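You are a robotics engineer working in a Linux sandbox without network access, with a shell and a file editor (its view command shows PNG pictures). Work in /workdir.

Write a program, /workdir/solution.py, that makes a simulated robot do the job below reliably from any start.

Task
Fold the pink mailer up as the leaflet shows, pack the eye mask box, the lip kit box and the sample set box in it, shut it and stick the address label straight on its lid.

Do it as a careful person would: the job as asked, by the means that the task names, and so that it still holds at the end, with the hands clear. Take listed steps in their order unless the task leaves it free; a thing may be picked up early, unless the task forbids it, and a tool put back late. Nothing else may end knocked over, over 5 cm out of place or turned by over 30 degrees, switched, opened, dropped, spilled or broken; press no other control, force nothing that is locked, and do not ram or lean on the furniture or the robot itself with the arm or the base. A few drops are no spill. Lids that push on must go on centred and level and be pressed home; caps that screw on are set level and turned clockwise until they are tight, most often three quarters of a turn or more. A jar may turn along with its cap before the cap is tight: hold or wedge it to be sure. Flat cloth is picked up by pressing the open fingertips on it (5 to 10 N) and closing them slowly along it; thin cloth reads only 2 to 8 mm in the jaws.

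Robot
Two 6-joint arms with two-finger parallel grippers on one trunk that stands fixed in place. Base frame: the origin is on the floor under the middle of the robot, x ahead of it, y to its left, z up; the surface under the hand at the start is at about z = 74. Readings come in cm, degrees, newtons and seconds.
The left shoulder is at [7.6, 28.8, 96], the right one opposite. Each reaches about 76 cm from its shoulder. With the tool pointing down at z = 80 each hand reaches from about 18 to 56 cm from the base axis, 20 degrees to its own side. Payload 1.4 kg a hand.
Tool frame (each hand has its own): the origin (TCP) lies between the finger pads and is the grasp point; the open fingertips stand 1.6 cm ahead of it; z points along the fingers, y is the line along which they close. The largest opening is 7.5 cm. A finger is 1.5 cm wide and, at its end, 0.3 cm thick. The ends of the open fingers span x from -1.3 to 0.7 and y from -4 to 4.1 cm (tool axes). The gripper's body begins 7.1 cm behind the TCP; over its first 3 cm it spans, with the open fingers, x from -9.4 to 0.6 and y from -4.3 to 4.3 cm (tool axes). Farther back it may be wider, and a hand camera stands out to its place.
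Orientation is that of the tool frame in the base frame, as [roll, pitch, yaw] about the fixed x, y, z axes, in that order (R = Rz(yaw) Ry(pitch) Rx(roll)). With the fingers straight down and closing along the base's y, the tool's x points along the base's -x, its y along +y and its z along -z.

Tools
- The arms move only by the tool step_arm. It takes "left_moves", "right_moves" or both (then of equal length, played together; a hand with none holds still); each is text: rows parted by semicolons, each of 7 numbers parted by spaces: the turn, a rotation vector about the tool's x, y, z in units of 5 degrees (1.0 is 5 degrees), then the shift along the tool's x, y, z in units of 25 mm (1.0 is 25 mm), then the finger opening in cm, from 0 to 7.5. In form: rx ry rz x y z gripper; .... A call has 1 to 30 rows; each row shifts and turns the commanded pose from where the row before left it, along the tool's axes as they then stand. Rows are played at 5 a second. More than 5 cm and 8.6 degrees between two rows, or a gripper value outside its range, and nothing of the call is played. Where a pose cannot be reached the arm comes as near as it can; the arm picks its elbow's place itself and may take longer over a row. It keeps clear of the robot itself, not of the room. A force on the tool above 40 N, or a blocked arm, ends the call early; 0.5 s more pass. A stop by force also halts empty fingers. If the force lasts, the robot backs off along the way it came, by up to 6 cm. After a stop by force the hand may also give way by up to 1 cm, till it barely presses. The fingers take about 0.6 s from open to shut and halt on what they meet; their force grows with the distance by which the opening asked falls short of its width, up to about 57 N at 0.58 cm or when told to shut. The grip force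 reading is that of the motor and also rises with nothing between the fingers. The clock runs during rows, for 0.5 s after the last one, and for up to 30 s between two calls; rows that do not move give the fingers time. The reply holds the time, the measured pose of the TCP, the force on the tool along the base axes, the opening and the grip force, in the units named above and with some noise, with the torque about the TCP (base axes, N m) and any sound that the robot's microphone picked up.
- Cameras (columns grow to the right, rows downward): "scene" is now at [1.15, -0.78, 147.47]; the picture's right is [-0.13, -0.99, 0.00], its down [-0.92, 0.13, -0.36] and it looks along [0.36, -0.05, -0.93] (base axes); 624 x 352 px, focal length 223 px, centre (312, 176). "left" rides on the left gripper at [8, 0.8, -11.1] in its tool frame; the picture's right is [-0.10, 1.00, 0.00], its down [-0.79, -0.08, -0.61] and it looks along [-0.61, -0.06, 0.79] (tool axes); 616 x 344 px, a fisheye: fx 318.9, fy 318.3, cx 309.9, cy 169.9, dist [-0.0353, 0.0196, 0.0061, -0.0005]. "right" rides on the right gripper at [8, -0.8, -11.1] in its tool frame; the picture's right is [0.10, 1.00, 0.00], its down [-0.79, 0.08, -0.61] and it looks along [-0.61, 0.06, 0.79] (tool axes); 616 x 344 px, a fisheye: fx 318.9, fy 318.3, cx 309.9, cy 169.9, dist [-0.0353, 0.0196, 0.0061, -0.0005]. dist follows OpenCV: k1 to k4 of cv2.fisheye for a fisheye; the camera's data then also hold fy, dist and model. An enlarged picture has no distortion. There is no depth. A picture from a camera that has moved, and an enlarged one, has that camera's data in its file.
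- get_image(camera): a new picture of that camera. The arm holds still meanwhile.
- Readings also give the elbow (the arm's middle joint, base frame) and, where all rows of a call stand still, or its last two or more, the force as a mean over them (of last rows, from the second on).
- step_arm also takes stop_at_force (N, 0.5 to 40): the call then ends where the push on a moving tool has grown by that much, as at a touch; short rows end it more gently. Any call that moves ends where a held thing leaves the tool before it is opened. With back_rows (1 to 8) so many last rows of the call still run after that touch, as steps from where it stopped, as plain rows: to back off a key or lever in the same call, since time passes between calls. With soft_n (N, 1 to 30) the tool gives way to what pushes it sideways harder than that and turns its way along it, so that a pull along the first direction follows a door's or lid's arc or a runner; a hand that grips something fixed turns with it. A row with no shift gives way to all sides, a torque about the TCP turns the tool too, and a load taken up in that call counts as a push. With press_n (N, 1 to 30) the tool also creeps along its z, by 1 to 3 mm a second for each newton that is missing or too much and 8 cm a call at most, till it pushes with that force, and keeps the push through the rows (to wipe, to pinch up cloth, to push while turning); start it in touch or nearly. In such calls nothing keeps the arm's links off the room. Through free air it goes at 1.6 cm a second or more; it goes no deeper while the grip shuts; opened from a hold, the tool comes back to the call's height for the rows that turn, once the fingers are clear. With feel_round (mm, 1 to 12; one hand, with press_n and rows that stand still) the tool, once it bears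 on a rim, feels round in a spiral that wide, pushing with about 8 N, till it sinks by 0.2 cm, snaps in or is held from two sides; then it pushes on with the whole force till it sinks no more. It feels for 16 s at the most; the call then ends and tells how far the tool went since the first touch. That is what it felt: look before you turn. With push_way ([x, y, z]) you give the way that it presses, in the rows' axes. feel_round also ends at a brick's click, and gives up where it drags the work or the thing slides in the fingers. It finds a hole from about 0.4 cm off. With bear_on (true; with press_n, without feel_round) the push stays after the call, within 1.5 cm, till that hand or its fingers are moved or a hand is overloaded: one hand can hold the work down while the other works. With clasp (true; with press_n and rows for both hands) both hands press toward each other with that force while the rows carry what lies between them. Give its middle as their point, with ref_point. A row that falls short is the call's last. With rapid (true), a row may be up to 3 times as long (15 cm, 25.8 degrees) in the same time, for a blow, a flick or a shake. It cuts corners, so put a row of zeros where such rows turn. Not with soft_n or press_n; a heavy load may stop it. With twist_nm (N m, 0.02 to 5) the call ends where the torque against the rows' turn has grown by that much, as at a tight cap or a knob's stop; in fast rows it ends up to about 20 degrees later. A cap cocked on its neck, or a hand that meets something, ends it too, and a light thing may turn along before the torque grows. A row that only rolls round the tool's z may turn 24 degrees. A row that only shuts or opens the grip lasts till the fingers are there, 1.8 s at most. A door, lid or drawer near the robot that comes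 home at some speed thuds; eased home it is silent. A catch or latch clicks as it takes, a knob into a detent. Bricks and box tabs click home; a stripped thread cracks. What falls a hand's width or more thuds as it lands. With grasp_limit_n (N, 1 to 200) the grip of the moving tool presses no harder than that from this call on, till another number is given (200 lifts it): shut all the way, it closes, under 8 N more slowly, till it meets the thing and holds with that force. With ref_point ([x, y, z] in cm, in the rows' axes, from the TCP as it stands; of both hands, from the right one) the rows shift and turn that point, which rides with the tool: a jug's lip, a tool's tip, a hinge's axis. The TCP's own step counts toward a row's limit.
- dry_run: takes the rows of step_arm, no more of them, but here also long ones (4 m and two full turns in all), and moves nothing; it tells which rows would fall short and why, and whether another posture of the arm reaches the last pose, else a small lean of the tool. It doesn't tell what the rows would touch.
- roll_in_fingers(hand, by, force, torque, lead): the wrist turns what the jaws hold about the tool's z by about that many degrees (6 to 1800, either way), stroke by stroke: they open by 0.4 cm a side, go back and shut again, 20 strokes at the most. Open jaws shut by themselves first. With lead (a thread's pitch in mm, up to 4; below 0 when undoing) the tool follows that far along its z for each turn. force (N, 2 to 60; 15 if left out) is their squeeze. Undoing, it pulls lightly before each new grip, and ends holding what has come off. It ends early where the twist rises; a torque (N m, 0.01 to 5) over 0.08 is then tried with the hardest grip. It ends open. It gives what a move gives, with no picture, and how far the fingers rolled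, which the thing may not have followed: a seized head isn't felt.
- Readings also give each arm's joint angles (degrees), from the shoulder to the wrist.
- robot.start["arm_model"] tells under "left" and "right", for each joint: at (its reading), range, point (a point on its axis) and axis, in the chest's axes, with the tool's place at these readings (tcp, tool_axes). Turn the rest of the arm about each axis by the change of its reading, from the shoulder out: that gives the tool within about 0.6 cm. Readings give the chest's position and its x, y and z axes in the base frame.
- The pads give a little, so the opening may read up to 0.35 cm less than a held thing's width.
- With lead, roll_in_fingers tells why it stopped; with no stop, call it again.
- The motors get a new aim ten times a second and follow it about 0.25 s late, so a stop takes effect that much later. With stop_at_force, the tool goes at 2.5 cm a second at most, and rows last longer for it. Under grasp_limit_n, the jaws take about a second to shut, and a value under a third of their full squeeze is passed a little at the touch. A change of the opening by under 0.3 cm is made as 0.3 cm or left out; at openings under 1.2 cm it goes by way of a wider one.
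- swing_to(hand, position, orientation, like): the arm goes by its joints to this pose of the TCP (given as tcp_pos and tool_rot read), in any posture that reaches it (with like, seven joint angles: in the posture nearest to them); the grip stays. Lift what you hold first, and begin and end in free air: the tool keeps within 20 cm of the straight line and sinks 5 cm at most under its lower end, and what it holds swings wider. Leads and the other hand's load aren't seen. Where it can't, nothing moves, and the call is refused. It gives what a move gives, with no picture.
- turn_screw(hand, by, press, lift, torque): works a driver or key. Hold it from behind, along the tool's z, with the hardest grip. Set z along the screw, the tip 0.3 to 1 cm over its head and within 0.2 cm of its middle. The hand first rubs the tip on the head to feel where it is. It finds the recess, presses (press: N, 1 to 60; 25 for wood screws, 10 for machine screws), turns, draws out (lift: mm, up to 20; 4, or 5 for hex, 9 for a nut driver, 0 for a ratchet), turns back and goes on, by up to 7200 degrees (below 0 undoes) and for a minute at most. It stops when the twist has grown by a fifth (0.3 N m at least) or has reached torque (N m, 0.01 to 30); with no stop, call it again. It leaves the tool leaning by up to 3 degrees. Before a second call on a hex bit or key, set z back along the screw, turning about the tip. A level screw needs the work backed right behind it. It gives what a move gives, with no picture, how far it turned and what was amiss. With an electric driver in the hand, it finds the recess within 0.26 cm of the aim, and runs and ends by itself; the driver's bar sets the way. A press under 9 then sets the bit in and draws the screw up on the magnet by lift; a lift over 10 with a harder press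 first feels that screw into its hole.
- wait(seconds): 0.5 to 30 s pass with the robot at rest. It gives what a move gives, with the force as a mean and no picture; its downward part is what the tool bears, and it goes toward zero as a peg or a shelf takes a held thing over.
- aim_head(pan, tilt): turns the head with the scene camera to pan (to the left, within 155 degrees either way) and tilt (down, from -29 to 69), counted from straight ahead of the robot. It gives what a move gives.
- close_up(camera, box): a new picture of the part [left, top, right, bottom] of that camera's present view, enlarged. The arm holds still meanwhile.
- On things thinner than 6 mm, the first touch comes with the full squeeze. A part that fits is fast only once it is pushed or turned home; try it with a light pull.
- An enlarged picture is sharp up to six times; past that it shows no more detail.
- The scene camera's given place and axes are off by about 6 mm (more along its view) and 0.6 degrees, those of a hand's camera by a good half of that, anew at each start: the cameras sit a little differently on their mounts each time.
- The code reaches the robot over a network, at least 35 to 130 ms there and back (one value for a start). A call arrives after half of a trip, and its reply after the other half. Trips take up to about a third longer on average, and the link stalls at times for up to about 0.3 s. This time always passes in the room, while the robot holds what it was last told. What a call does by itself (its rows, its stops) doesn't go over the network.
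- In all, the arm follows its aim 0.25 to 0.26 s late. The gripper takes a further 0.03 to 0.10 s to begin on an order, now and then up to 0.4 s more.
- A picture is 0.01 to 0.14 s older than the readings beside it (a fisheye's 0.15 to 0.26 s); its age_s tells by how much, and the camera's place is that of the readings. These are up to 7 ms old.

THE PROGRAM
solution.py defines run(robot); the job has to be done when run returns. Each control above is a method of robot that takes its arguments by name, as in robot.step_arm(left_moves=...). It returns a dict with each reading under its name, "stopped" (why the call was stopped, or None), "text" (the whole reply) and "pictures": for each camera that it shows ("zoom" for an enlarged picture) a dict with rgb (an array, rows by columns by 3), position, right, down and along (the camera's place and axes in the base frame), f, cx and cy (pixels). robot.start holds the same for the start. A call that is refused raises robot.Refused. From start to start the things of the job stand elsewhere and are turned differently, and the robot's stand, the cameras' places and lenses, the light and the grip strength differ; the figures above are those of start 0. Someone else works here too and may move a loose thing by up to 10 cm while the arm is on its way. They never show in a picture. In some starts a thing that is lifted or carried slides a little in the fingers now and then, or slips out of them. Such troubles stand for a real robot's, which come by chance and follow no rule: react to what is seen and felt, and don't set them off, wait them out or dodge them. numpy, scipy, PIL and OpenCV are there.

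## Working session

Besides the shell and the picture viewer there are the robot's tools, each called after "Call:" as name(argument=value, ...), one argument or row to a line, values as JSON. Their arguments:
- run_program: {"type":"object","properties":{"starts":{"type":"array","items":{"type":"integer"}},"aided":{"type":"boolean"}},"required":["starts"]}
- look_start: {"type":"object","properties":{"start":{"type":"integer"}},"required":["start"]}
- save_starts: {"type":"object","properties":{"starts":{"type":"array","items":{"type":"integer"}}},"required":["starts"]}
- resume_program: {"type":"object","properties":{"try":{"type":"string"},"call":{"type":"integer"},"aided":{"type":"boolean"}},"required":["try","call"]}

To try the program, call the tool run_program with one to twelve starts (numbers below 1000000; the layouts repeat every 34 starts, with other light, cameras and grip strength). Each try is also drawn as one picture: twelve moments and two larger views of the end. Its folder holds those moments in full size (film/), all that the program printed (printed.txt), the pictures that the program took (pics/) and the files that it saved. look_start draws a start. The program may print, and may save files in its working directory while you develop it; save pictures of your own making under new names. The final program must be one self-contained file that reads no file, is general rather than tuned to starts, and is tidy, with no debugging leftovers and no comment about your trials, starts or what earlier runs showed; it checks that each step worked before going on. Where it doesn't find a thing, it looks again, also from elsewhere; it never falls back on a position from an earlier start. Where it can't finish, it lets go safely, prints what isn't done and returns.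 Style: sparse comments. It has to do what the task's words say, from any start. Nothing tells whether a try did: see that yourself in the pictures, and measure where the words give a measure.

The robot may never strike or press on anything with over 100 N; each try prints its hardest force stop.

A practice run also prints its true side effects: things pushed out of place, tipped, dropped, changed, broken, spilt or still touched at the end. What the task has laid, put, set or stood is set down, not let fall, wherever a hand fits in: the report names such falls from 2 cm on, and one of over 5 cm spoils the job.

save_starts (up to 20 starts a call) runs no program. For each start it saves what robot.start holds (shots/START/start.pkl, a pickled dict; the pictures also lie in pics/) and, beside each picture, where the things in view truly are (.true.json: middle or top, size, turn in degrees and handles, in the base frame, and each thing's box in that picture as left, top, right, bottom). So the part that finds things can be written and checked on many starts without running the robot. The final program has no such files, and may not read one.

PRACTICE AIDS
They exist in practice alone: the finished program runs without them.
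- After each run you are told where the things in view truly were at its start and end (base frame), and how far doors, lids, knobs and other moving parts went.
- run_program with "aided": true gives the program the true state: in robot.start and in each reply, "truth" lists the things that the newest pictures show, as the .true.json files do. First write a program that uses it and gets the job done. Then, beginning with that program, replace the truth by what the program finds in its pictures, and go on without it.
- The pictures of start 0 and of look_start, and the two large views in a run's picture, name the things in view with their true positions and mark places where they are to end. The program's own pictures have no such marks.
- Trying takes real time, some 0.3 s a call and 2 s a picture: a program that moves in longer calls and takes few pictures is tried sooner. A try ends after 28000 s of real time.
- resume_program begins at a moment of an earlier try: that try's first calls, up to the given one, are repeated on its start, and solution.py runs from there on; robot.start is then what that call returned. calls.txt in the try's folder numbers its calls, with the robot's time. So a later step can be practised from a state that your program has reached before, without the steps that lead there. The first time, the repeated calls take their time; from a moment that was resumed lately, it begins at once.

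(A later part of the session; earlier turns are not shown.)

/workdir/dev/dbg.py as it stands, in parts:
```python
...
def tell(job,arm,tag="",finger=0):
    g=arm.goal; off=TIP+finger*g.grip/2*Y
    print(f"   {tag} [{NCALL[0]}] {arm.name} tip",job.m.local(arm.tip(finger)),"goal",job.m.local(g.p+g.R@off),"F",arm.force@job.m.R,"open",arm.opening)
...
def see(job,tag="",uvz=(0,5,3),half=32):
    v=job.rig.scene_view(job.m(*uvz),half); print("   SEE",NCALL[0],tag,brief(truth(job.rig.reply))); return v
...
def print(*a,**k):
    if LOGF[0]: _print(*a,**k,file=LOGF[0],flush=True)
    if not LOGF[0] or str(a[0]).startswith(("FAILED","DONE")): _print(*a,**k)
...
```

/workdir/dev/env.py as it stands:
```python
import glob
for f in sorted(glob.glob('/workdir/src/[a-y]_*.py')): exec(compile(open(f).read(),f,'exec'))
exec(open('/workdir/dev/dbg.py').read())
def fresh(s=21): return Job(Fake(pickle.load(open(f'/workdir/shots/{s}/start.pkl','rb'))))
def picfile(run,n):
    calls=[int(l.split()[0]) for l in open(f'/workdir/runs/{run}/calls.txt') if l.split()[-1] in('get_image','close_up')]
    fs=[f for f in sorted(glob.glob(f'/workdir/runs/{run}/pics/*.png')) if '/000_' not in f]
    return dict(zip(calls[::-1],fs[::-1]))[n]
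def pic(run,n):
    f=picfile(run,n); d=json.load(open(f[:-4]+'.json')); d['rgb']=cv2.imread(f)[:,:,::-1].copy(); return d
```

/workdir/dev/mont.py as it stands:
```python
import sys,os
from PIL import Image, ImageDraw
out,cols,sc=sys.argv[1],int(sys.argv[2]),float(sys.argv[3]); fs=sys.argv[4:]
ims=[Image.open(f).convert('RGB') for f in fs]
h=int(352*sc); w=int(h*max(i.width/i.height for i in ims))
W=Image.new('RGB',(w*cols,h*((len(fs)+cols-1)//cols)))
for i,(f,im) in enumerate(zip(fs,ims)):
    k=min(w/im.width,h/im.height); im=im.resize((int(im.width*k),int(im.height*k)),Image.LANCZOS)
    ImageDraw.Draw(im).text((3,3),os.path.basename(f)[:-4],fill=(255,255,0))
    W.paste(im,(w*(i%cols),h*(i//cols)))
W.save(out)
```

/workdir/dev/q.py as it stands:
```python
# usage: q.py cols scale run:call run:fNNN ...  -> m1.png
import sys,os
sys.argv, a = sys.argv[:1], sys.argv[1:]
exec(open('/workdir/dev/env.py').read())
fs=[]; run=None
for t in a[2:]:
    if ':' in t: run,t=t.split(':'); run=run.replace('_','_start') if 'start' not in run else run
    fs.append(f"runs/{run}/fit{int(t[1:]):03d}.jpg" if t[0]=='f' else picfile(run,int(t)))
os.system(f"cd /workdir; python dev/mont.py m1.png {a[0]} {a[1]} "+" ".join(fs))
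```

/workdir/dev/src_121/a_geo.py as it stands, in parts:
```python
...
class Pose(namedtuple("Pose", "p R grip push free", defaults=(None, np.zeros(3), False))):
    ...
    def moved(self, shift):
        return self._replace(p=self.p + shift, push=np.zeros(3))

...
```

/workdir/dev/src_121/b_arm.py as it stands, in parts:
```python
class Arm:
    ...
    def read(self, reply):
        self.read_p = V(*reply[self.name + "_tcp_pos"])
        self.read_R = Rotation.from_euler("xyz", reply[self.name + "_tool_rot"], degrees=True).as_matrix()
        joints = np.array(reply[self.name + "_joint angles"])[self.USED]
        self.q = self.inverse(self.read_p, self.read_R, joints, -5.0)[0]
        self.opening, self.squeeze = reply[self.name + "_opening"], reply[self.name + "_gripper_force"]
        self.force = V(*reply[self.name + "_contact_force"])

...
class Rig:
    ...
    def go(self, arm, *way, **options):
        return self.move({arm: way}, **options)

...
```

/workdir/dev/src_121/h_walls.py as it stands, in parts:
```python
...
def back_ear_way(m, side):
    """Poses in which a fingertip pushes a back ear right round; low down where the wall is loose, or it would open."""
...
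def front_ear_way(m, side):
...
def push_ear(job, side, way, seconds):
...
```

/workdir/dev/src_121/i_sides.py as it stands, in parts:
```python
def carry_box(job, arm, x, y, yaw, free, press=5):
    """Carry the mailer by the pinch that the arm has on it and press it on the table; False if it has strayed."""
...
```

View /workdir/m1.png

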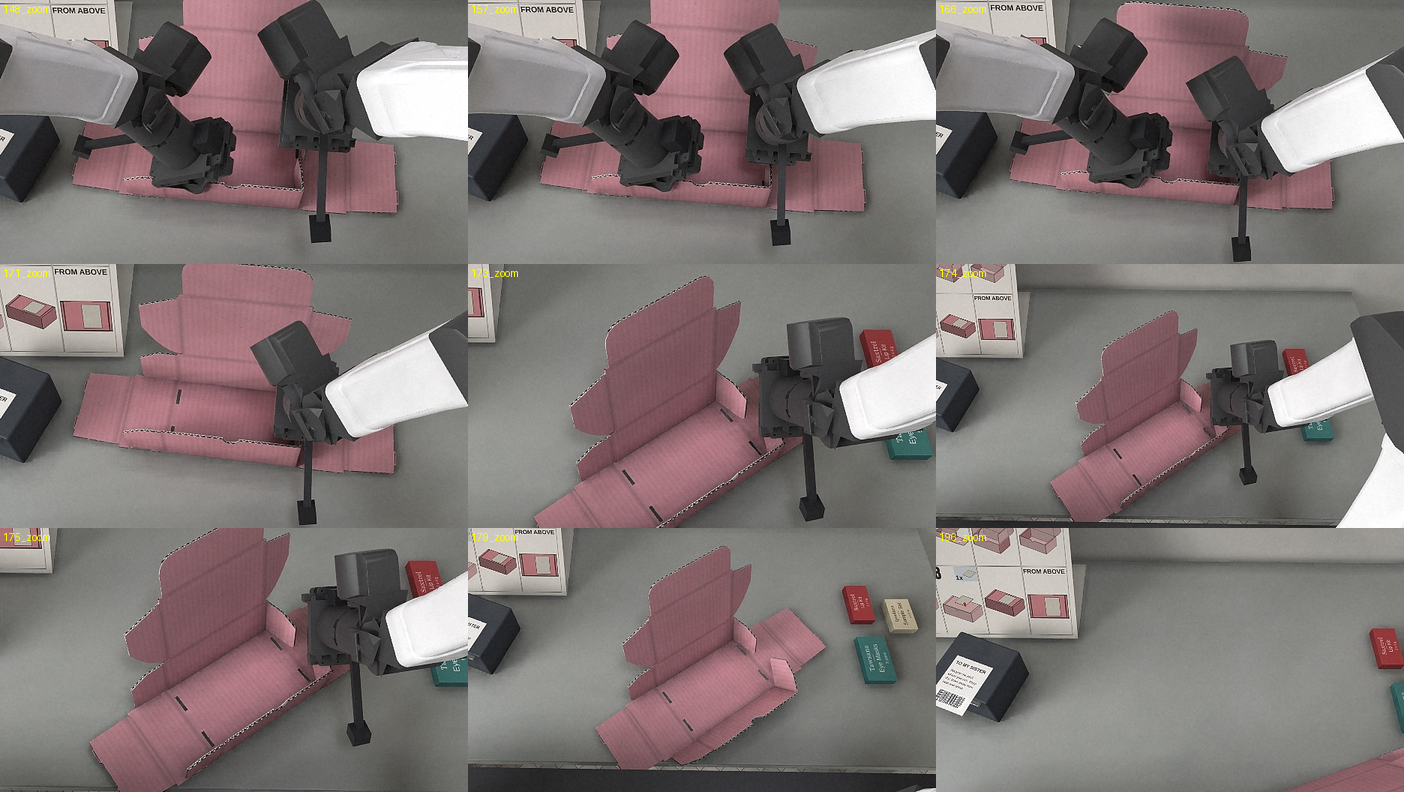

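```bash
cd /workdir && awk '$1>118{printf "%s:%d:%s ", $1,$2,substr($4,1,2)}' runs/123_start13610/calls.txt
```

```text
119:271:cl 120:273:st 121:274:st 122:275:st 123:276:st 124:277:st 125:280:st 126:281:st 127:282:cl 128:283:st 129:283:cl 130:285:st 131:285:cl 132:287:st 133:287:cl 134:288:st 135:288:cl 136:290:st 137:292:st 138:297:st 139:297:cl 140:299:st 141:299:cl 142:303:st 143:307:st 144:313:wa 145:316:st 146:318:st 147:322:st 148:342:wa 149:346:st 150:349:st 151:349:cl 152:349:cl 153:352:st 154:354:st 155:355:st 156:359:st 157:360:st 158:362:st 159:363:st 160:364:st 161:366:st 162:367:st 163:369:st 164:373:st 165:373:cl 166:373:cl 167:375:st 168:375:cl 169:375:cl 170:378:st 171:380:st 172:381:st 173:385:st 174:387:st 175:388:st 176:389:st 177:390:st 178:391:st 179:392:st 180:394:st 181:398:st 182:398:cl 183:398:cl 184:400:st 185:400:cl 186:401:cl 187:404:st 188:405:st 189:407:st 190:411:st 191:412:st 192:413:st 193:415:st 194:416:st 195:417:st 196:418:st 197:420:st 198:424:st 199:424:cl 200:424:cl 201:426:st 202:426:cl 203:426:cl 204:429:st 205:431:st 206:432:st 207:436:st 208:438:st 209:439:st 210:441:st 211:442:st 212:443:st 213:445:st 214:447:st 215:450:st 216:450:cl 217:451:cl 218:453:st 219:453:cl 220:453:cl 221:456:st 222:458:st 223:459:st 224:463:st 225:464:st 226:466:st 227:467:st 228:468:st 229:470:st 230:471:st 231:473:st 232:477:st 233:477:cl 234:477:cl 235:479:st 236:479:cl 237:479:cl 238:482:st 239:484:st 240:485:st 241:489:st 242:491:st 243:492:st 244:493:st 245:495:st 246:496:st 247:497:st 248:499:st 249:503:st 250:503:cl 251:503:cl 252:504:st 253:506:st 254:508:st 255:511:st 
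```

```bash
cd /workdir && python dev/q.py 3 0.75 123_13610:135 139 141 151 152 165
```

```text
(no output)
```

View /workdir/m1.png

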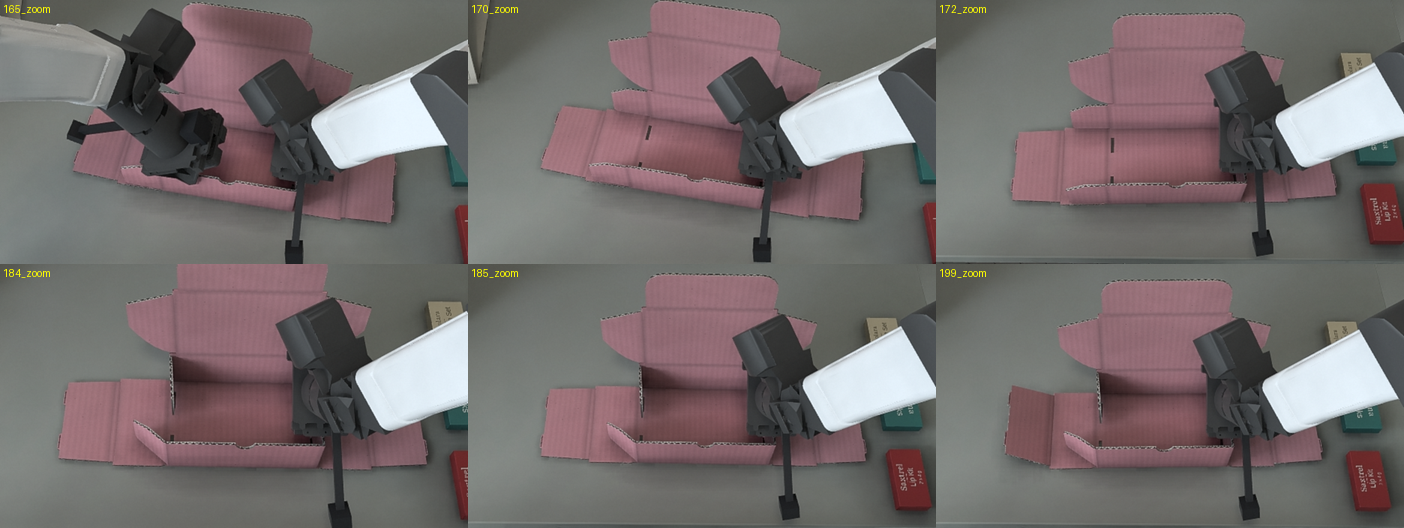

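```bash
cd /workdir; cat dev/dbg.py | cut -c1-200; cat dev/sub.py; cat dev/ex.sh; cat dev/mk.sh; grep -n "#D" src/h_walls.py src/i_sides.py | cut -c1-150
```

```text
import pickle, json, time, traceback
np.set_printoptions(suppress=True,linewidth=200,precision=2)
TRUE={"front wall":"front","back wall":"back","lid":"lid","tuck flap":"tuck"}
for s_,k_ in (("left","L"),("right","R")):
    for a_,b_ in (("outer wall","outer"),("wall top","top"),("inner wall","inner"),("front ear","earF"),("back ear","earB"),("lid wing","wing")): TRUE[s_+" "+a_]=b_+k_
def things(r):
    t=r.get("truth") or []
    return t.get("things",[]) if isinstance(t,dict) else t
def truth(r):
    out={}
    for t in things(r):
        if "now" in t and t["name"][12:] in TRUE: out[TRUE[t["name"][12:]]]=t["now"]
        if t["name"]=="pink mailer": out["M"]=(t["centre"],t["yaw"],t["tilt"])
    if "M" in out:
        c,yaw=V(*out["M"][0]),out["M"][1]
        for t in things(r):
            n=TRUE.get(t["name"][12:],""); w={"B":"back","F":"front"}.get(n[3:4])
            if n[:3]=="ear" and w not in out and out.get(n,0)>80 and "centre" in t:
                p=(V(*t["centre"])-c)@rz(yaw); out[w+"~"]=round(bearing((abs(p[1])-5.9,p[2]))-40.6)
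    return out
def draw(view,m,color=(0,255,0),im=None):
    if im is None: im=np.ascontiguousarray(view.pic["rgb"][:,:,::-1]).copy()
    for i,n in enumerate(NAMES):
        poly=np.array(PANELS[n][3]); pts=np.concatenate([np.linspace(a,b,8) for a,b in zip(poly,np.roll(poly,-1,0))])
        P=np.c_[pts,np.full(len(pts),0.15)]@m.Rs[i].T+m.ts[i]
        if ((P-view.eye)@view.axes[2]).min()<0.5: continue
        cv2.polylines(im,[np.round(view.px(P)*8).astype(np.int32)],True,color,1,cv2.LINE_AA,3)
    return im
class Fake:
    def __init__(s,start): s.start=start
def dump(obj,path,robot):
    class P(pickle.Pickler):
        def persistent_id(s,o):
            if o is robot: return "robot"
            if isinstance(o,type) and globals().get(o.__name__) is o: return o.__name__
    P(open(path,"wb")).dump(obj)
def load(path,robot):
    class U(pickle.Unpickler):
        def persistent_load(s,n): return robot if n=="robot" else globals()[n]
    return U(open(path,"rb")).load()
def save(job,name):
    r=job.rig; reply=r.reply; r.reply=dict(reply); dump((job,NCALL[0]),name+".pkl",r.robot); r.reply=reply
    print("SAVED",name,"call",NCALL[0],"t",r.reply.get("time_s"))
def restore(robot,path):
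    job,NCALL[0]=load(path,robot); return job
NCALL=[0]; LAST={}; label_droop=[None]
_call=Rig.call
STD=("time_s","left_","right_","left joints","right joints","chest","head pan")
def _logged(self,name,**a):
    NCALL[0]+=1; r=_call(self,name,**a)
    if name in("get_image","close_up"):
        if (a.get("camera")=="scene") or not LAST: LAST.clear()
        LAST.update(truth(r))
    else:
        LAST.clear()
        for l in r["text"].split("\n"):
            if l and not l.startswith(STD+("stops so far",)): print("   NOTE",NCALL[0],l[:260])
    return r
Rig.call=_logged
def tell(job,arm,tag="",finger=0):
    g=arm.goal; off=TIP+finger*g.grip/2*Y
    print(f"   {tag} [{NCALL[0]}] {arm.name} tip",job.m.local(arm.tip(finger)),"goal",job.m.local(g.p+g.R@off),"F",arm.force@job.m.R,"open",arm.opening)
def brief(t): return " ".join(f"{k}={x}" for k,x in sorted(t.items()) if k=="M" or abs(x)>2).replace(", ",",").replace(".0 "," ")
def see(job,tag="",uvz=(0,5,3),half=32):
    v=job.rig.scene_view(job.m(*uvz),half); print("   SEE",NCALL[0],tag,brief(truth(job.rig.reply))); return v
def peek(job,arm,tag=""):
    v=job.rig.hand_view(arm); print("   PEEK",NCALL[0],tag,brief(truth(job.rig.reply))); return v
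def seen(job,views,fit,known,free):
    m=fit.mailer; t=dict(LAST); M=t.pop("M",None); free=free or {}
    err=f"err {m.t[:2]-M[0][:2]} {wrap(m.yaw-M[1]):.0f} z{M[0][2]-74.1:.1f} tilt{M[2]}" if M else ""
    print(f"   LOOK {NCALL[0]} ({m.t[0]:.1f},{m.t[1]:.1f},{m.yaw:.0f}) moved {(m.t-known.t)[:2].round(1)} {wrap(m.yaw-known.yaw):.0f} share {fit.share:.2f}/{fit.count}",err,
          " ".join(f"{k}={m[k]:.0f}/{t[k]:.0f}" if k in t else f"{k}={m[k]:.0f}" for k in free),"|",brief({k:x for k,x in t.items() if k not in free and abs(x-m.angles.get(k,0))>4}))
    cv2.imwrite(f"fit{NCALL[0]:03d}.jpg",np.hstack([cv2.resize(draw(v,m),(624,352)) for v in views]))
def ltruth(job): return [(t["centre"],t["yaw"],t["tilt"]) for t in things(job.rig.reply) if t["name"]=="address label"]
_print=print; LOGF=[None]
def print(*a,**k):
    if LOGF[0]: _print(*a,**k,file=LOGF[0],flush=True)
    if not LOGF[0] or str(a[0]).startswith(("FAILED","DONE")): _print(*a,**k)
def drive(robot,first=None,last=None,path=None):
    LOGF[0]=open("log.txt","w")
    job=restore(robot,path) if path else Job(robot); names=[s.__name__ for s in STEPS]
    for step in STEPS[names.index(first) if first else 0:names.index(last)+1 if last else None]:
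        print("STEP",step.__name__)
        try: step(job)
        except Exception as e:
            print("FAILED",step.__name__,repr(e),"call",NCALL[0],[f"{f.name}:{f.lineno}" for f in traceback.extract_tb(e.__traceback__)][-4:]); save(job,"failed")
            try: see(job,"failed")
            except Exception: pass
            return job
        save(job,step.__name__)
    print("DONE")
    return job
def dlabel(v,l,c=(0,255,0),im=None):
    if im is None: im=np.ascontiguousarray(v.pic["rgb"][:,:,::-1]).copy()
    cv2.polylines(im,[np.round(v.px(np.array([l(a*3.5,b*4.75) for a,b in ((1,1),(1,-1),(-1,-1),(-1,1))]))*8).astype(np.int32)],True,c,1,cv2.LINE_AA,3); return im
def lseen(job,v,l,share,exp=None):
    print("   LABEL",NCALL[0],l.centre,round(bearing(l.R[:,0]),1),"share",round(share,2),*(["off",(l.centre-exp.centre)@exp.R,label_droop[0]] if exp else []),ltruth(job))
    if v: cv2.imwrite(f"fit{NCALL[0]:03d}.jpg",dlabel(v,l))
def spy(job,arm,point,half=6,tag=""):
    rig=job.rig; whole=rig.hand_view(arm); reach=319*half/np.linalg.norm(point-whole.eye)*whole.size/whole.size[1]
    mid=np.clip(whole.px(point),reach,whole.size-reach); box=np.r_[mid-reach,mid+reach].astype(int).tolist()
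    v=View(rig.call("close_up",camera=arm.name,box=box)["pictures"]["zoom"],rig,arm); o=arm.other
    print("   SPY",NCALL[0],tag,"tip",job.m.local(o.tip()),"goal",job.m.local(o.goal.p+o.goal.R@TIP),"open",o.opening,brief(truth(rig.reply)))
    im=draw(v,job.m); p,R=o.pose[:2]
    for k in(-1,1):
        P=p+V((0.6,k*o.opening/2,-3),(0.6,k*o.opening/2,1.6),(-0.5,k*o.opening/2,1.6),(-3.9,k*o.opening/2,-2))@R.T
        cv2.polylines(im,[np.round(v.px(P)*8).astype(np.int32)],False,(0,255,255),1,cv2.LINE_AA,3)
    cv2.imwrite(f"fit{NCALL[0]:03d}.jpg",im); return v
def sub(f,a,b,n=1):
    f='/workdir/src/'+[x for x in __import__('os').listdir('/workdir/src') if x.startswith(f)][0]
    s=open(f).read(); assert s.count(a)>=1,(f,a); open(f,'w').write(s.replace(a,b) if n==0 else s.replace(a,b,n))
def fn(f,name,text,kind="def "):
    """replace a top-level def"""
    import re,os
    f='/workdir/src/'+[x for x in os.listdir('/workdir/src') if x.startswith(f)][0]
    s=open(f).read(); a=re.search(r'^'+kind+name+r'\b',s,re.M).start(); m=re.search(r'\n\n\n',s[a:]); b=a+m.end() if m else len(s)
    open(f,'w').write(s[:a]+(text.strip('\n')+'\n\n\n' if text.strip() else '')+s[b:])
def meth(f,name,text):
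    """replace a method"""
    import re,os
    f='/workdir/src/'+[x for x in os.listdir('/workdir/src') if x.startswith(f)][0]
    s=open(f).read(); a=re.search(r'^    def '+name+r'\(',s,re.M).start(); m=re.search(r'\n\n(?=    def |    @|\n)',s[a:]); b=a+m.start()
    open(f,'w').write(s[:a]+text.strip('\n')+s[b:])
#!/bin/bash
# usage: ex.sh RUNDIR checkpoint  (body of experiment in dev/e.py: def exp(job))
cd /workdir; cat src/[a-y]_*.py dev/dbg.py dev/e.py > solution.py
cat >> solution.py <<P

def run(robot):
    LOGF[0]=open("log.txt","w"); job=restore(robot,"/workdir/runs/$1/$2.pkl")
    try: exp(job)
    except Exception: print("FAILED",traceback.format_exc()[-600:])
    save(job,"end")
P
python -c "
exec(open('dev/env.py').read()); print('resume $1 call',load('runs/$1/$2.pkl',None)[1])"
#!/bin/bash
# usage: mk.sh [last step]            whole run up to that step
#        mk.sh last first RUNDIR      resume: starts at step 'first' from the checkpoint before it
cd /workdir; cat src/[a-y]_*.py dev/dbg.py > solution.py
python - "$@" <<'P'
import sys,re
a=sys.argv[1:]; src=open('solution.py').read(); exec(src)
names=[s.__name__ for s in STEPS]; last=a[0] if a and a[0]!='-' else None
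if len(a)>1:
    path=f"/workdir/runs/{a[2]}/{names[names.index(a[1])-1]}.pkl"; n=load(path,None)[1]; print("resume",a[2],"call",n)
    body=f"drive(robot,{a[1]!r},{last!r},{path!r})"
else: body=f"drive(robot,None,{last!r})"
open('solution.py','a').write(f"def run(robot):\n    {body}\n")
P
src/h_walls.py:45:    print("   places", job.shift, job.left_y)  #D
src/h_walls.py:108:        peek(job, arm, "lifted")  #D
src/h_walls.py:115:    print("   scooped", lean, arm.opening)  #D
src/h_walls.py:171:    print("   ear again", arm.opening)  #D
src/h_walls.py:186:            see(job, "over")  #D
src/h_walls.py:190:        print("   creased", arm.opening)  #D
src/h_walls.py:212:    print("   front", left.opening)  #D
src/h_walls.py:225:    see(job, "lowered")  #D
src/h_walls.py:234:    print("   front regained", left.opening)  #D
src/h_walls.py:254:            print("   front again", left.opening)  #D
src/h_walls.py:288:    see(job, "ear", (4 * side, 0, 3), 20)  #D
src/h_walls.py:323:    print("   back ear", arm.opening)  #D
src/h_walls.py:326:        see(job, "pulled", (4, 0, 3), 20)  #D
src/h_walls.py:351:        print("   both ears", arm.opening, arm.squeeze)  #D
src/h_walls.py:361:    print("   dragged", arm.opening, arm.squeeze, wall)  #D
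src/h_walls.py:363:    print("   clamped", arm.opening, m.local(arm.tip()))  #D
src/i_sides.py:38:    see(job, "lifted")  #D
src/i_sides.py:40:    see(job, "under")  #D
src/i_sides.py:44:    peek(job, arm, "pressed")  #D
src/i_sides.py:49:    peek(job, arm, "low")  #D
src/i_sides.py:52:        print("   squeezed", arm.opening)  #D
src/i_sides.py:58:        peek(job, arm, "open")  #D
src/i_sides.py:88:        print("   left wall", job.left.opening)  #D
```

```bash
cd /workdir && python - <<'E'
import glob,re
FL=[];lost=[];n=0;cl=[]
for f in sorted(glob.glob('runs/1[0-2]*_start*/log.txt')):
    s=open(f).read()
    if 'STEP left_side' not in s: continue
    n+=1
    part=s.split('STEP left_side')[1].split('STEP ')[0]
    e=re.findall(r'earBL=(\d+)\S* earFL=(\d+)',part)
    FL.append('/'.join(b for a,b in e))
    first=re.search(r'LOOK.*',part)[0]
    m=re.search(r'front=(\d+)\S* back=(\d+)',first)
    if 'front regained' in s or int(m[1])<84 or int(m[2])<83: lost.append((f[5:-8],first[:110]))
    c=re.findall(r'clamped (\S+) \[\s*(\S+)\s+(\S+)\s+([^\s\]]+)',s)
    if c: cl.append(tuple(float(x) for x in c[-1]))
print(n,' '.join(FL))
for l in lost: print(l)
import numpy as np
cl=np.array(cl); print(np.percentile(cl,[0,5,25,50,75,95,100],axis=0).round(2))
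E
cat src/i_sides.py | sed -n 1,12p
```

```text
62 91 94 88 91 100 91 97 91 88 88 94 97 88 88 94 88 94 88 88 91 88 91 91 97 88 88 91 94 94 100 88 85 94 88 94 88 88 94 94 94 91 94 91 100 100 94 100 88 88 97 85 94 97 91 100 94 100 88 88 91 85 100
('117_start523', 'LOOK 127 (41.5,-7.0,-101) moved [2.5 3. ] -13 share 0.61/88  front=60 back=84 lid=0 | ')
[[ 0.2   8.22 -0.01  0.86]
 [ 0.21  8.37  0.05  1.19]
 [ 0.22  8.52  0.2   1.41]
 [ 0.22  8.62  0.32  1.64]
 [ 0.23  8.79  0.45  1.81]
 [ 0.25  9.25  0.53  2.  ]
 [ 0.25  9.32  0.68  2.16]]
def carry_box(job, arm, x, y, yaw, free, press=5):
    """Carry the mailer by the pinch that the arm has on it and press it on the table; False if it has strayed."""
    m, pose = job.m, arm.pose.opened(0)
    goal = Mailer.lying(x, y, yaw, m.angles)
    there = pose.carried(m, goal)
    job.rig.go(arm, pose.moved(1.5 * Z), there.moved(1.5 * Z), there.pushing(-press * Z), speed=1.5)
    job.m = goal
    return job.look(free) < 2.8


def flap_pose(m, side, u, z, grip, tilt, lean):
    """The inner fingertip at that place in the middle of a side flap."""
```

```bash
cd /workdir && dev/mk.sh clamp_walls
```

```text
(no output)
```

Call:
run_program(
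  starts=[13610,510004],
)

```text
start 13610: the program ran to its end; ended at 292 s after 140 calls; force stops 0; side effects: parcel right front ear is still touched; parcel right back ear is still touched; picture: runs/124_start13610/film.png
truly, at the start (base frame, cm): pink mailer middle [34.0, 19.6, 74.1], turned -98.0 degrees; eye mask box middle [31.1, -13.4, 74.8], turned 109.0 degrees; pink mailer inside top [34.4, 19.6, 74.3], turned -98.0 degrees; lip kit box middle [32.4, -26.3, 74.8], turned -60.0 degrees; sample set box middle [54.7, -2.1, 74.8], turned 85.0 degrees; address label middle [34.7, 56.2, 81.5], turned -57.0 degrees; pink mailer front wall middle [25.1, 20.9, 74.1], turned to -0.0 degrees (shut 90.0, open 0.0); pink mailer left front ear middle [26.9, 32.4, 74.1], turned to -0.0 degrees (shut 90.0, open 0.0); pink mailer left outer wall middle [35.8, 32.0, 74.1], turned to -0.0 degrees (shut 90.0, open 0.0); pink mailer left wall top middle [36.3, 35.4, 74.1], turned to 0.0 degrees (shut 90.0, open 0.0); pink mailer back wall middle [42.9, 18.3, 74.1], turned to -0.0 degrees (shut 90.0, open 0.0); pink mailer right inner wall middle [31.1, 0.4, 74.1], turned to 0.0 degrees (shut 90.0, open 0.0); pink mailer left back ear middle [44.5, 29.8, 74.1], turned to 0.0 degrees (shut 90.0, open 0.0); pink mailer left inner wall middle [36.8, 38.8, 74.1], turned to 0.0 degrees (shut 90.0, open 0.0); pink mailer right wall top middle [31.6, 3.8, 74.1], turned to 0.0 degrees (shut 90.0, open 0.0); pink mailer right front ear middle [23.4, 9.4, 74.1], turned to -0.0 degrees (shut 90.0, open 0.0)
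truly, at the end (base frame, cm): pink mailer middle [42.3, -0.3, 74.2], turned -100.0 degrees; eye mask box middle [43.6, -33.3, 74.8], turned -180.0 degrees; pink mailer inside top [42.7, -0.4, 74.3], turned -100.0 degrees; lip kit box middle [31.4, -32.6, 74.8], turned 0.0 degrees; sample set box middle [54.0, -33.0, 74.8], turned 0.0 degrees; address label middle [34.7, 56.2, 81.5], turned -57.0 degrees; pink mailer right front ear middle [37.5, -8.6, 77.2], turned to 90.2 degrees (shut 90.0, open 0.0); pink mailer right back ear middle [44.2, -9.8, 77.4], turned to 90.2 degrees (shut 90.0, open 0.0); pink mailer right outer wall middle [40.1, -12.6, 74.2], turned to 0.0 degrees (shut 90.0, open 0.0); pink mailer right wall top middle [39.5, -16.0, 74.2], turned to 1.0 degrees (shut 90.0, open 0.0); pink mailer front wall middle [36.5, 0.7, 77.3], turned to 89.6 degrees (shut 90.0, open 0.0); pink mailer right inner wall middle [38.9, -19.4, 74.3], turned to 0.9 degrees (shut 90.0, open 0.0); pink mailer back wall middle [48.4, -1.4, 77.3], turned to 84.8 degrees (shut 90.0, open 0.0); pink mailer right lid wing middle [47.5, -11.9, 86.2], turned to -1.3 degrees (shut 90.0, open 0.0); pink mailer lid middle [49.3, -1.5, 86.1], turned to -0.6 degrees (shut 90.0, open 0.0); pink mailer left front ear middle [38.6, 12.2, 77.2], turned to 1.2 degrees (shut 90.0, open 0.0)
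truly, parts that move: pink mailer front wall turns from 90 (shut) to 0 (open) degrees: -0 at the start, -0 to 90.2 on the way, 89.6 at the end; pink mailer left front ear turns from 90 (shut) to 0 (open) degrees: -0 at the start, -0 to 1.2 on the way, 1.2 at the end; pink mailer left outer wall turns from 90 (shut) to 0 (open) degrees: -0 at the start, -0 to 0.6 on the way, 0.1 at the end; pink mailer left wall top turns from 90 (shut) to 0 (open) degrees: 0 at the start, 0 to 0.2 on the way, 0.2 at the end; pink mailer back wall turns from 90 (shut) to 0 (open) degrees: -0 at the start, -0.4 to 137.7 on the way, 84.8 at the end; pink mailer right inner wall turns from 90 (shut) to 0 (open) degrees: 0 at the start, 0 to 0.9 on the way, 0.9 at the end; pink mailer left back ear turns from 90 (shut) to 0 (open) degrees: 0 at the start, -1.2 to 0 on the way, -1.2 at the end; pink mailer left inner wall turns from 90 (shut) to 0 (open) degrees: 0 at the start, 0 to 0.1 on the way, 0.1 at the end
DONE

start 510004: the program ran to its end; ended at 276 s after 125 calls; force stops 0; side effects: parcel right front ear is still touched; parcel right back ear is still touched; picture: runs/124_start510004/film.png
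truly, at the start (base frame, cm): pink mailer middle [36.6, -5.0, 74.1], turned -91.0 degrees; eye mask box middle [46.0, -43.1, 74.8], turned -52.0 degrees; pink mailer inside top [37.0, -5.0, 74.3], turned -91.0 degrees; lip kit box middle [29.1, -38.5, 74.8], turned -45.0 degrees; sample set box middle [51.3, -26.4, 74.8], turned 76.0 degrees; address label middle [39.3, 32.5, 81.5], turned -111.0 degrees; pink mailer right inner wall middle [36.3, -24.4, 74.1], turned to 0.0 degrees (shut 90.0, open 0.0); pink mailer left front ear middle [27.9, 6.7, 74.1], turned to -0.0 degrees (shut 90.0, open 0.0); pink mailer right wall top middle [36.4, -21.0, 74.1], turned to 0.0 degrees (shut 90.0, open 0.0); pink mailer front wall middle [27.6, -4.9, 74.1], turned to 0.0 degrees (shut 90.0, open 0.0); pink mailer right outer wall middle [36.4, -17.5, 74.1], turned to -0.0 degrees (shut 90.0, open 0.0); pink mailer left outer wall middle [36.9, 7.5, 74.1], turned to -0.0 degrees (shut 90.0, open 0.0); pink mailer left wall top middle [36.9, 11.0, 74.1], turned to 0.0 degrees (shut 90.0, open 0.0); pink mailer right back ear middle [45.4, -16.8, 74.1], turned to 0.0 degrees (shut 90.0, open 0.0); pink mailer right front ear middle [27.5, -16.5, 74.1], turned to -0.0 degrees (shut 90.0, open 0.0); pink mailer left inner wall middle [37.0, 14.4, 74.1], turned to 0.0 degrees (shut 90.0, open 0.0)
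truly, at the end (base frame, cm): pink mailer middle [42.9, -2.5, 74.1], turned -97.0 degrees; eye mask box middle [39.5, -43.9, 74.8], turned 1.0 degrees; pink mailer inside top [43.3, -2.6, 74.3], turned -97.0 degrees; lip kit box middle [51.5, -44.6, 74.8], turned 12.0 degrees; sample set box middle [49.7, -51.0, 74.8], turned 1.0 degrees; address label middle [39.3, 32.5, 81.5], turned -111.0 degrees; pink mailer right front ear middle [38.6, -10.9, 77.2], turned to 92.7 degrees (shut 90.0, open 0.0); pink mailer right back ear middle [45.4, -11.8, 77.3], turned to 92.6 degrees (shut 90.0, open 0.0); pink mailer right outer wall middle [41.5, -14.9, 74.2], turned to 0.0 degrees (shut 90.0, open 0.0); pink mailer right wall top middle [41.0, -18.4, 74.2], turned to 0.8 degrees (shut 90.0, open 0.0); pink mailer front wall middle [37.0, -1.8, 77.3], turned to 89.0 degrees (shut 90.0, open 0.0); pink mailer right inner wall middle [40.6, -21.8, 74.2], turned to 0.6 degrees (shut 90.0, open 0.0); pink mailer back wall middle [49.0, -3.3, 77.3], turned to 85.9 degrees (shut 90.0, open 0.0); pink mailer right lid wing middle [48.8, -13.8, 86.2], turned to -7.8 degrees (shut 90.0, open 0.0); pink mailer lid middle [49.7, -3.3, 86.2], turned to -0.7 degrees (shut 90.0, open 0.0); pink mailer left front ear middle [38.5, 9.7, 77.2], turned to 1.3 degrees (shut 90.0, open 0.0)
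truly, parts that move: pink mailer right inner wall turns from 90 (shut) to 0 (open) degrees: 0 at the start, 0 to 0.6 on the way, 0.6 at the end; pink mailer left front ear turns from 90 (shut) to 0 (open) degrees: -0 at the start, -0 to 1.4 on the way, 1.3 at the end; pink mailer right wall top turns from 90 (shut) to 0 (open) degrees: 0 at the start, 0 to 0.9 on the way, 0.8 at the end; pink mailer front wall turns from 90 (shut) to 0 (open) degrees: 0 at the start, 0 to 89 on the way, 89 at the end; pink mailer right outer wall turns from 90 (shut) to 0 (open) degrees: -0 at the start, -2.2 to 0.2 on the way, 0 at the end; pink mailer left outer wall turns from 90 (shut) to 0 (open) degrees: -0 at the start, -0 to 2.1 on the way, 0.4 at the end; pink mailer left wall top turns from 90 (shut) to 0 (open) degrees: 0 at the start, 0 to 1.2 on the way, 1.1 at the end; pink mailer right back ear turns from 90 (shut) to 0 (open) degrees: 0 at the start, -0.5 to 150.6 on the way, 92.6 at the end
DONE
```

```bash
cd /workdir && for s in 13610 510004; do grep -E "calibrated|places" runs/124_start$s/log.txt; tail -8 runs/124_start$s/log.txt | cut -c1-130; done
cat > dev/e.py <<'E'
def exp(job):
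    rig, arm = job.rig, job.left
    carry_box(job, job.right, 39, job.left_y, -88, dict(front=13, back=4, lid=1))
    push_ear(job, -1, back_ear_way(job.m, -1), 6)
    way = front_ear_way(job.m, -1)
    rig.go(arm, *way[:3])
    for a, b in ((3, 6), (6, 8), (8, 9), (9, 10), (10, 11), (11, 13)):
        rig.go(arm, *way[a:b], speed=2); tell(job, arm, str(-30 + 15 * (b - 3)))
        see(job, "", (-9, -3, 4), 10)
E
dev/ex.sh 124_start13610 clamp_walls
```

```text
   calibrated 0.61 8 [-0.68 -0.15  0.14  1.   -0.79 -0.09] [ 0.39 -1.    0.32 -1.51 -1.41 -1.03]
STEP choose_places
   places [0. 0.] -4
SAVED choose_places call 27 t None
   both ears 0.29 4.5
   LOOK 134 (41.9,-0.2,-100) moved [ 0. -0.] 0 share 0.77/125  back=82 lid=-1 | 
   LOOK 136 (41.9,-0.2,-100) moved [ 0. -0.] 0 share 0.82/135  back=85 lid=-0 | 
   dragged 0.29 4.3 92.01742971905415
   clamped 0.22 [8.53 0.55 1.93]
   LOOK 140 (41.9,-0.2,-100) moved [-0. -0.] -0 share 0.78/170  front=89 back=85 lid=-1 | 
SAVED clamp_walls call 140 t None
DONE
   calibrated 0.76 8 [ 1.08 -0.38 -0.08  0.3  -0.66 -4.54] [ 0.91 -0.76  0.31  1.71  3.77 -2.07]
STEP choose_places
   places [ 0. -3.] -16
SAVED choose_places call 28 t None
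   LOOK 117 (42.1,-3.2,-98) moved [0. 0.] 0 share 0.78/112  back=80 lid=1 | 
   LOOK 119 (42.1,-3.2,-98) moved [-0.  0.] -0 share 0.76/121  back=84 lid=1 | 
   LOOK 121 (42.2,-3.2,-98) moved [0. 0.] 0 share 0.81/131  back=85 lid=1 | 
   dragged 0.3 3.6 102.63760375695728
   clamped 0.24 [8.54 0.34 1.11]
   LOOK 125 (42.1,-3.2,-98) moved [-0. -0.] 0 share 0.80/178  front=89 back=85 lid=1 | 
SAVED clamp_walls call 125 t None
DONE
resume 124_start13610 call 140
```

Call:
resume_program(
  try="124_start13610",
  call=140,
  aided=true,
)

```text
start 13610: the program ran to its end; ended at 321 s after 21 calls; force stops 0; side effects: parcel right front ear is still touched; parcel left front ear is still touched; parcel right back ear is still touched; picture: runs/125_start13610/film.png
truly, at the start (base frame, cm): pink mailer middle [34.0, 19.6, 74.1], turned -98.0 degrees; eye mask box middle [31.1, -13.4, 74.8], turned 109.0 degrees; pink mailer inside top [34.4, 19.6, 74.3], turned -98.0 degrees; lip kit box middle [32.4, -26.3, 74.8], turned -60.0 degrees; sample set box middle [54.7, -2.1, 74.8], turned 85.0 degrees; address label middle [34.7, 56.2, 81.5], turned -57.0 degrees; pink mailer front wall middle [25.1, 20.9, 74.1], turned to -0.0 degrees (shut 90.0, open 0.0); pink mailer left front ear middle [26.9, 32.4, 74.1], turned to -0.0 degrees (shut 90.0, open 0.0); pink mailer left outer wall middle [35.8, 32.0, 74.1], turned to -0.0 degrees (shut 90.0, open 0.0); pink mailer left wall top middle [36.3, 35.4, 74.1], turned to 0.0 degrees (shut 90.0, open 0.0); pink mailer back wall middle [42.9, 18.3, 74.1], turned to -0.0 degrees (shut 90.0, open 0.0); pink mailer right inner wall middle [31.1, 0.4, 74.1], turned to 0.0 degrees (shut 90.0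, open 0.0); pink mailer left back ear middle [44.5, 29.8, 74.1], turned to 0.0 degrees (shut 90.0, open 0.0); pink mailer left inner wall middle [36.8, 38.8, 74.1], turned to 0.0 degrees (shut 90.0, open 0.0); pink mailer right wall top middle [31.6, 3.8, 74.1], turned to 0.0 degrees (shut 90.0, open 0.0); pink mailer right front ear middle [23.4, 9.4, 74.1], turned to -0.0 degrees (shut 90.0, open 0.0)
truly, at the end (base frame, cm): pink mailer middle [39.3, -4.3, 74.1], turned -90.0 degrees; eye mask box middle [43.6, -33.3, 74.8], turned -180.0 degrees; pink mailer inside top [39.7, -4.2, 74.3], turned -90.0 degrees; lip kit box middle [31.4, -32.6, 74.8], turned 0.0 degrees; sample set box middle [54.0, -33.0, 74.8], turned 0.0 degrees; address label middle [34.7, 56.2, 81.5], turned -57.0 degrees; pink mailer left front ear middle [35.9, 4.1, 77.2], turned to 102.9 degrees (shut 90.0, open 0.0); pink mailer right front ear middle [36.1, -13.2, 77.2], turned to 91.8 degrees (shut 90.0, open 0.0); pink mailer right back ear middle [42.9, -13.1, 77.4], turned to 92.2 degrees (shut 90.0, open 0.0); pink mailer right outer wall middle [39.4, -16.8, 74.2], turned to 0.5 degrees (shut 90.0, open 0.0); pink mailer left outer wall middle [39.2, 8.2, 74.2], turned to 0.6 degrees (shut 90.0, open 0.0); pink mailer right wall top middle [39.4, -20.2, 74.2], turned to 1.0 degrees (shut 90.0, open 0.0); pink mailer left back ear middle [42.8, 4.5, 77.4], turned to 95.8 degrees (shut 90.0, open 0.0); pink mailer left wall top middle [39.2, 11.7, 74.2], turned to 0.2 degrees (shut 90.0, open 0.0); pink mailer front wall middle [33.4, -4.3, 77.3], turned to 89.3 degrees (shut 90.0, open 0.0); pink mailer right inner wall middle [39.4, -23.7, 74.3], turned to 0.8 degrees (shut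 90.0, open 0.0)
truly, parts that move: pink mailer front wall turns from 90 (shut) to 0 (open) degrees: -0 at the start, -0 to 90.2 on the way, 89.3 at the end; pink mailer left front ear turns from 90 (shut) to 0 (open) degrees: -0 at the start, -0 to 103.1 on the way, 102.9 at the end; pink mailer left outer wall turns from 90 (shut) to 0 (open) degrees: -0 at the start, -0 to 0.6 on the way, 0.6 at the end; pink mailer left wall top turns from 90 (shut) to 0 (open) degrees: 0 at the start, 0 to 0.2 on the way, 0.2 at the end; pink mailer back wall turns from 90 (shut) to 0 (open) degrees: -0 at the start, -0.4 to 137.7 on the way, 84.8 at the end; pink mailer right inner wall turns from 90 (shut) to 0 (open) degrees: 0 at the start, 0 to 0.9 on the way, 0.8 at the end; pink mailer left back ear turns from 90 (shut) to 0 (open) degrees: 0 at the start, -1.2 to 162.1 on the way, 95.8 at the end; pink mailer left inner wall turns from 90 (shut) to 0 (open) degrees: 0 at the start, 0 to 0.1 on the way, 0.1 at the end
```

```bash
cd /workdir && grep -v SEE runs/125_start13610/log.txt | cut -c1-150; grep SEE runs/125_start13610/log.txt | grep -oE "SEE [0-9]+|earFL=[0-9.]+" | tr '\n' ' '; python dev/q.py 3 0.6 125_13610:$(grep SEE runs/125_start13610/log.txt | awk '{print $2}' | tail -6 | tr '\n' ' ')
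```

```text
   LOOK 142 (38.4,-3.9,-88) moved [-0.6  0.1] -0 share 0.79/155 err [-0.26  0.15] -0 z0.2 tilt2 front=92/90 back=84/85 lid=-1/-1 | 
   NOTE 148 left hand out of reach, approached as far as the arm can: row 7 (row 7: the arm would meet the robot's body; short by 0.4 cm and 0.0 degre
   15 [150] left tip [-12.62  -5.69   4.55] goal [-12.58  -5.56   4.59] F [-0.54 -1.28  0.9 ] open 0.0
   45 [152] left tip [-12.04  -4.37   4.52] goal [-11.83  -3.79   4.59] F [-1.67 -2.25  1.3 ] open 0.0
   60 [154] left tip [-11.57  -3.93   4.14] goal [-11.15  -3.09   4.59] F [-1.36 -1.86  1.6 ] open 0.0
   75 [156] left tip [-10.92  -3.76   3.87] goal [-10.32  -2.59   4.59] F [-1.27 -2.36  0.6 ] open 0.0
   90 [158] left tip [-10.09  -3.18   3.87] goal [-9.41 -2.31  4.59] F [-1.99 -2.74  0.6 ] open 0.0
   120 [160] left tip [-8.67 -2.95  3.78] goal [-7.55 -2.49  4.59] F [-2.66 -2.02  0.8 ] open 0.0
SAVED end call 161 t None
SEE 145 SEE 151 earFL=3.4 SEE 153 earFL=25.1 SEE 155 earFL=34.9 SEE 157 earFL=44.6 SEE 159 earFL=65.2 SEE 161 earFL=102.9 
```

View /workdir/m1.png

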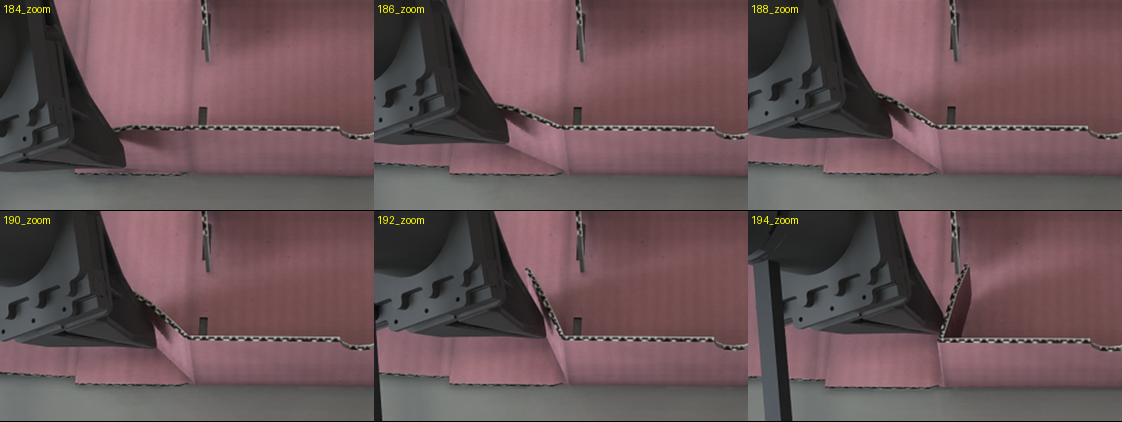

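```bash
cd /workdir && cat > dev/e.py <<'E'
def exp(job):
    rig, arm = job.rig, job.left
    carry_box(job, job.right, 39, job.left_y, -88, dict(front=13, back=4, lid=1))
    push_ear(job, -1, back_ear_way(job.m, -1), 6)
    for dv in (-0.6, -0.3, 0, 0.4, 0.8, 1.2, 1.6):
        way = [p._replace(p=p.p + dv * job.m.R[:, 1] * (k > 3)) for k, p in enumerate(front_ear_way(job.m, -1))]
        rig.go(arm, *way[:3])
        rig.go(arm, *way[3:], speed=2); tell(job, arm, str(dv))
        see(job, "", (-9, -3, 4), 12)
        rig.go(arm, *way[:6:-1], way[7].moved(-5 * job.m.R[:, 0] + 7 * Z))
E
dev/ex.sh 124_start13610 clamp_walls
```

```text
resume 124_start13610 call 140
```

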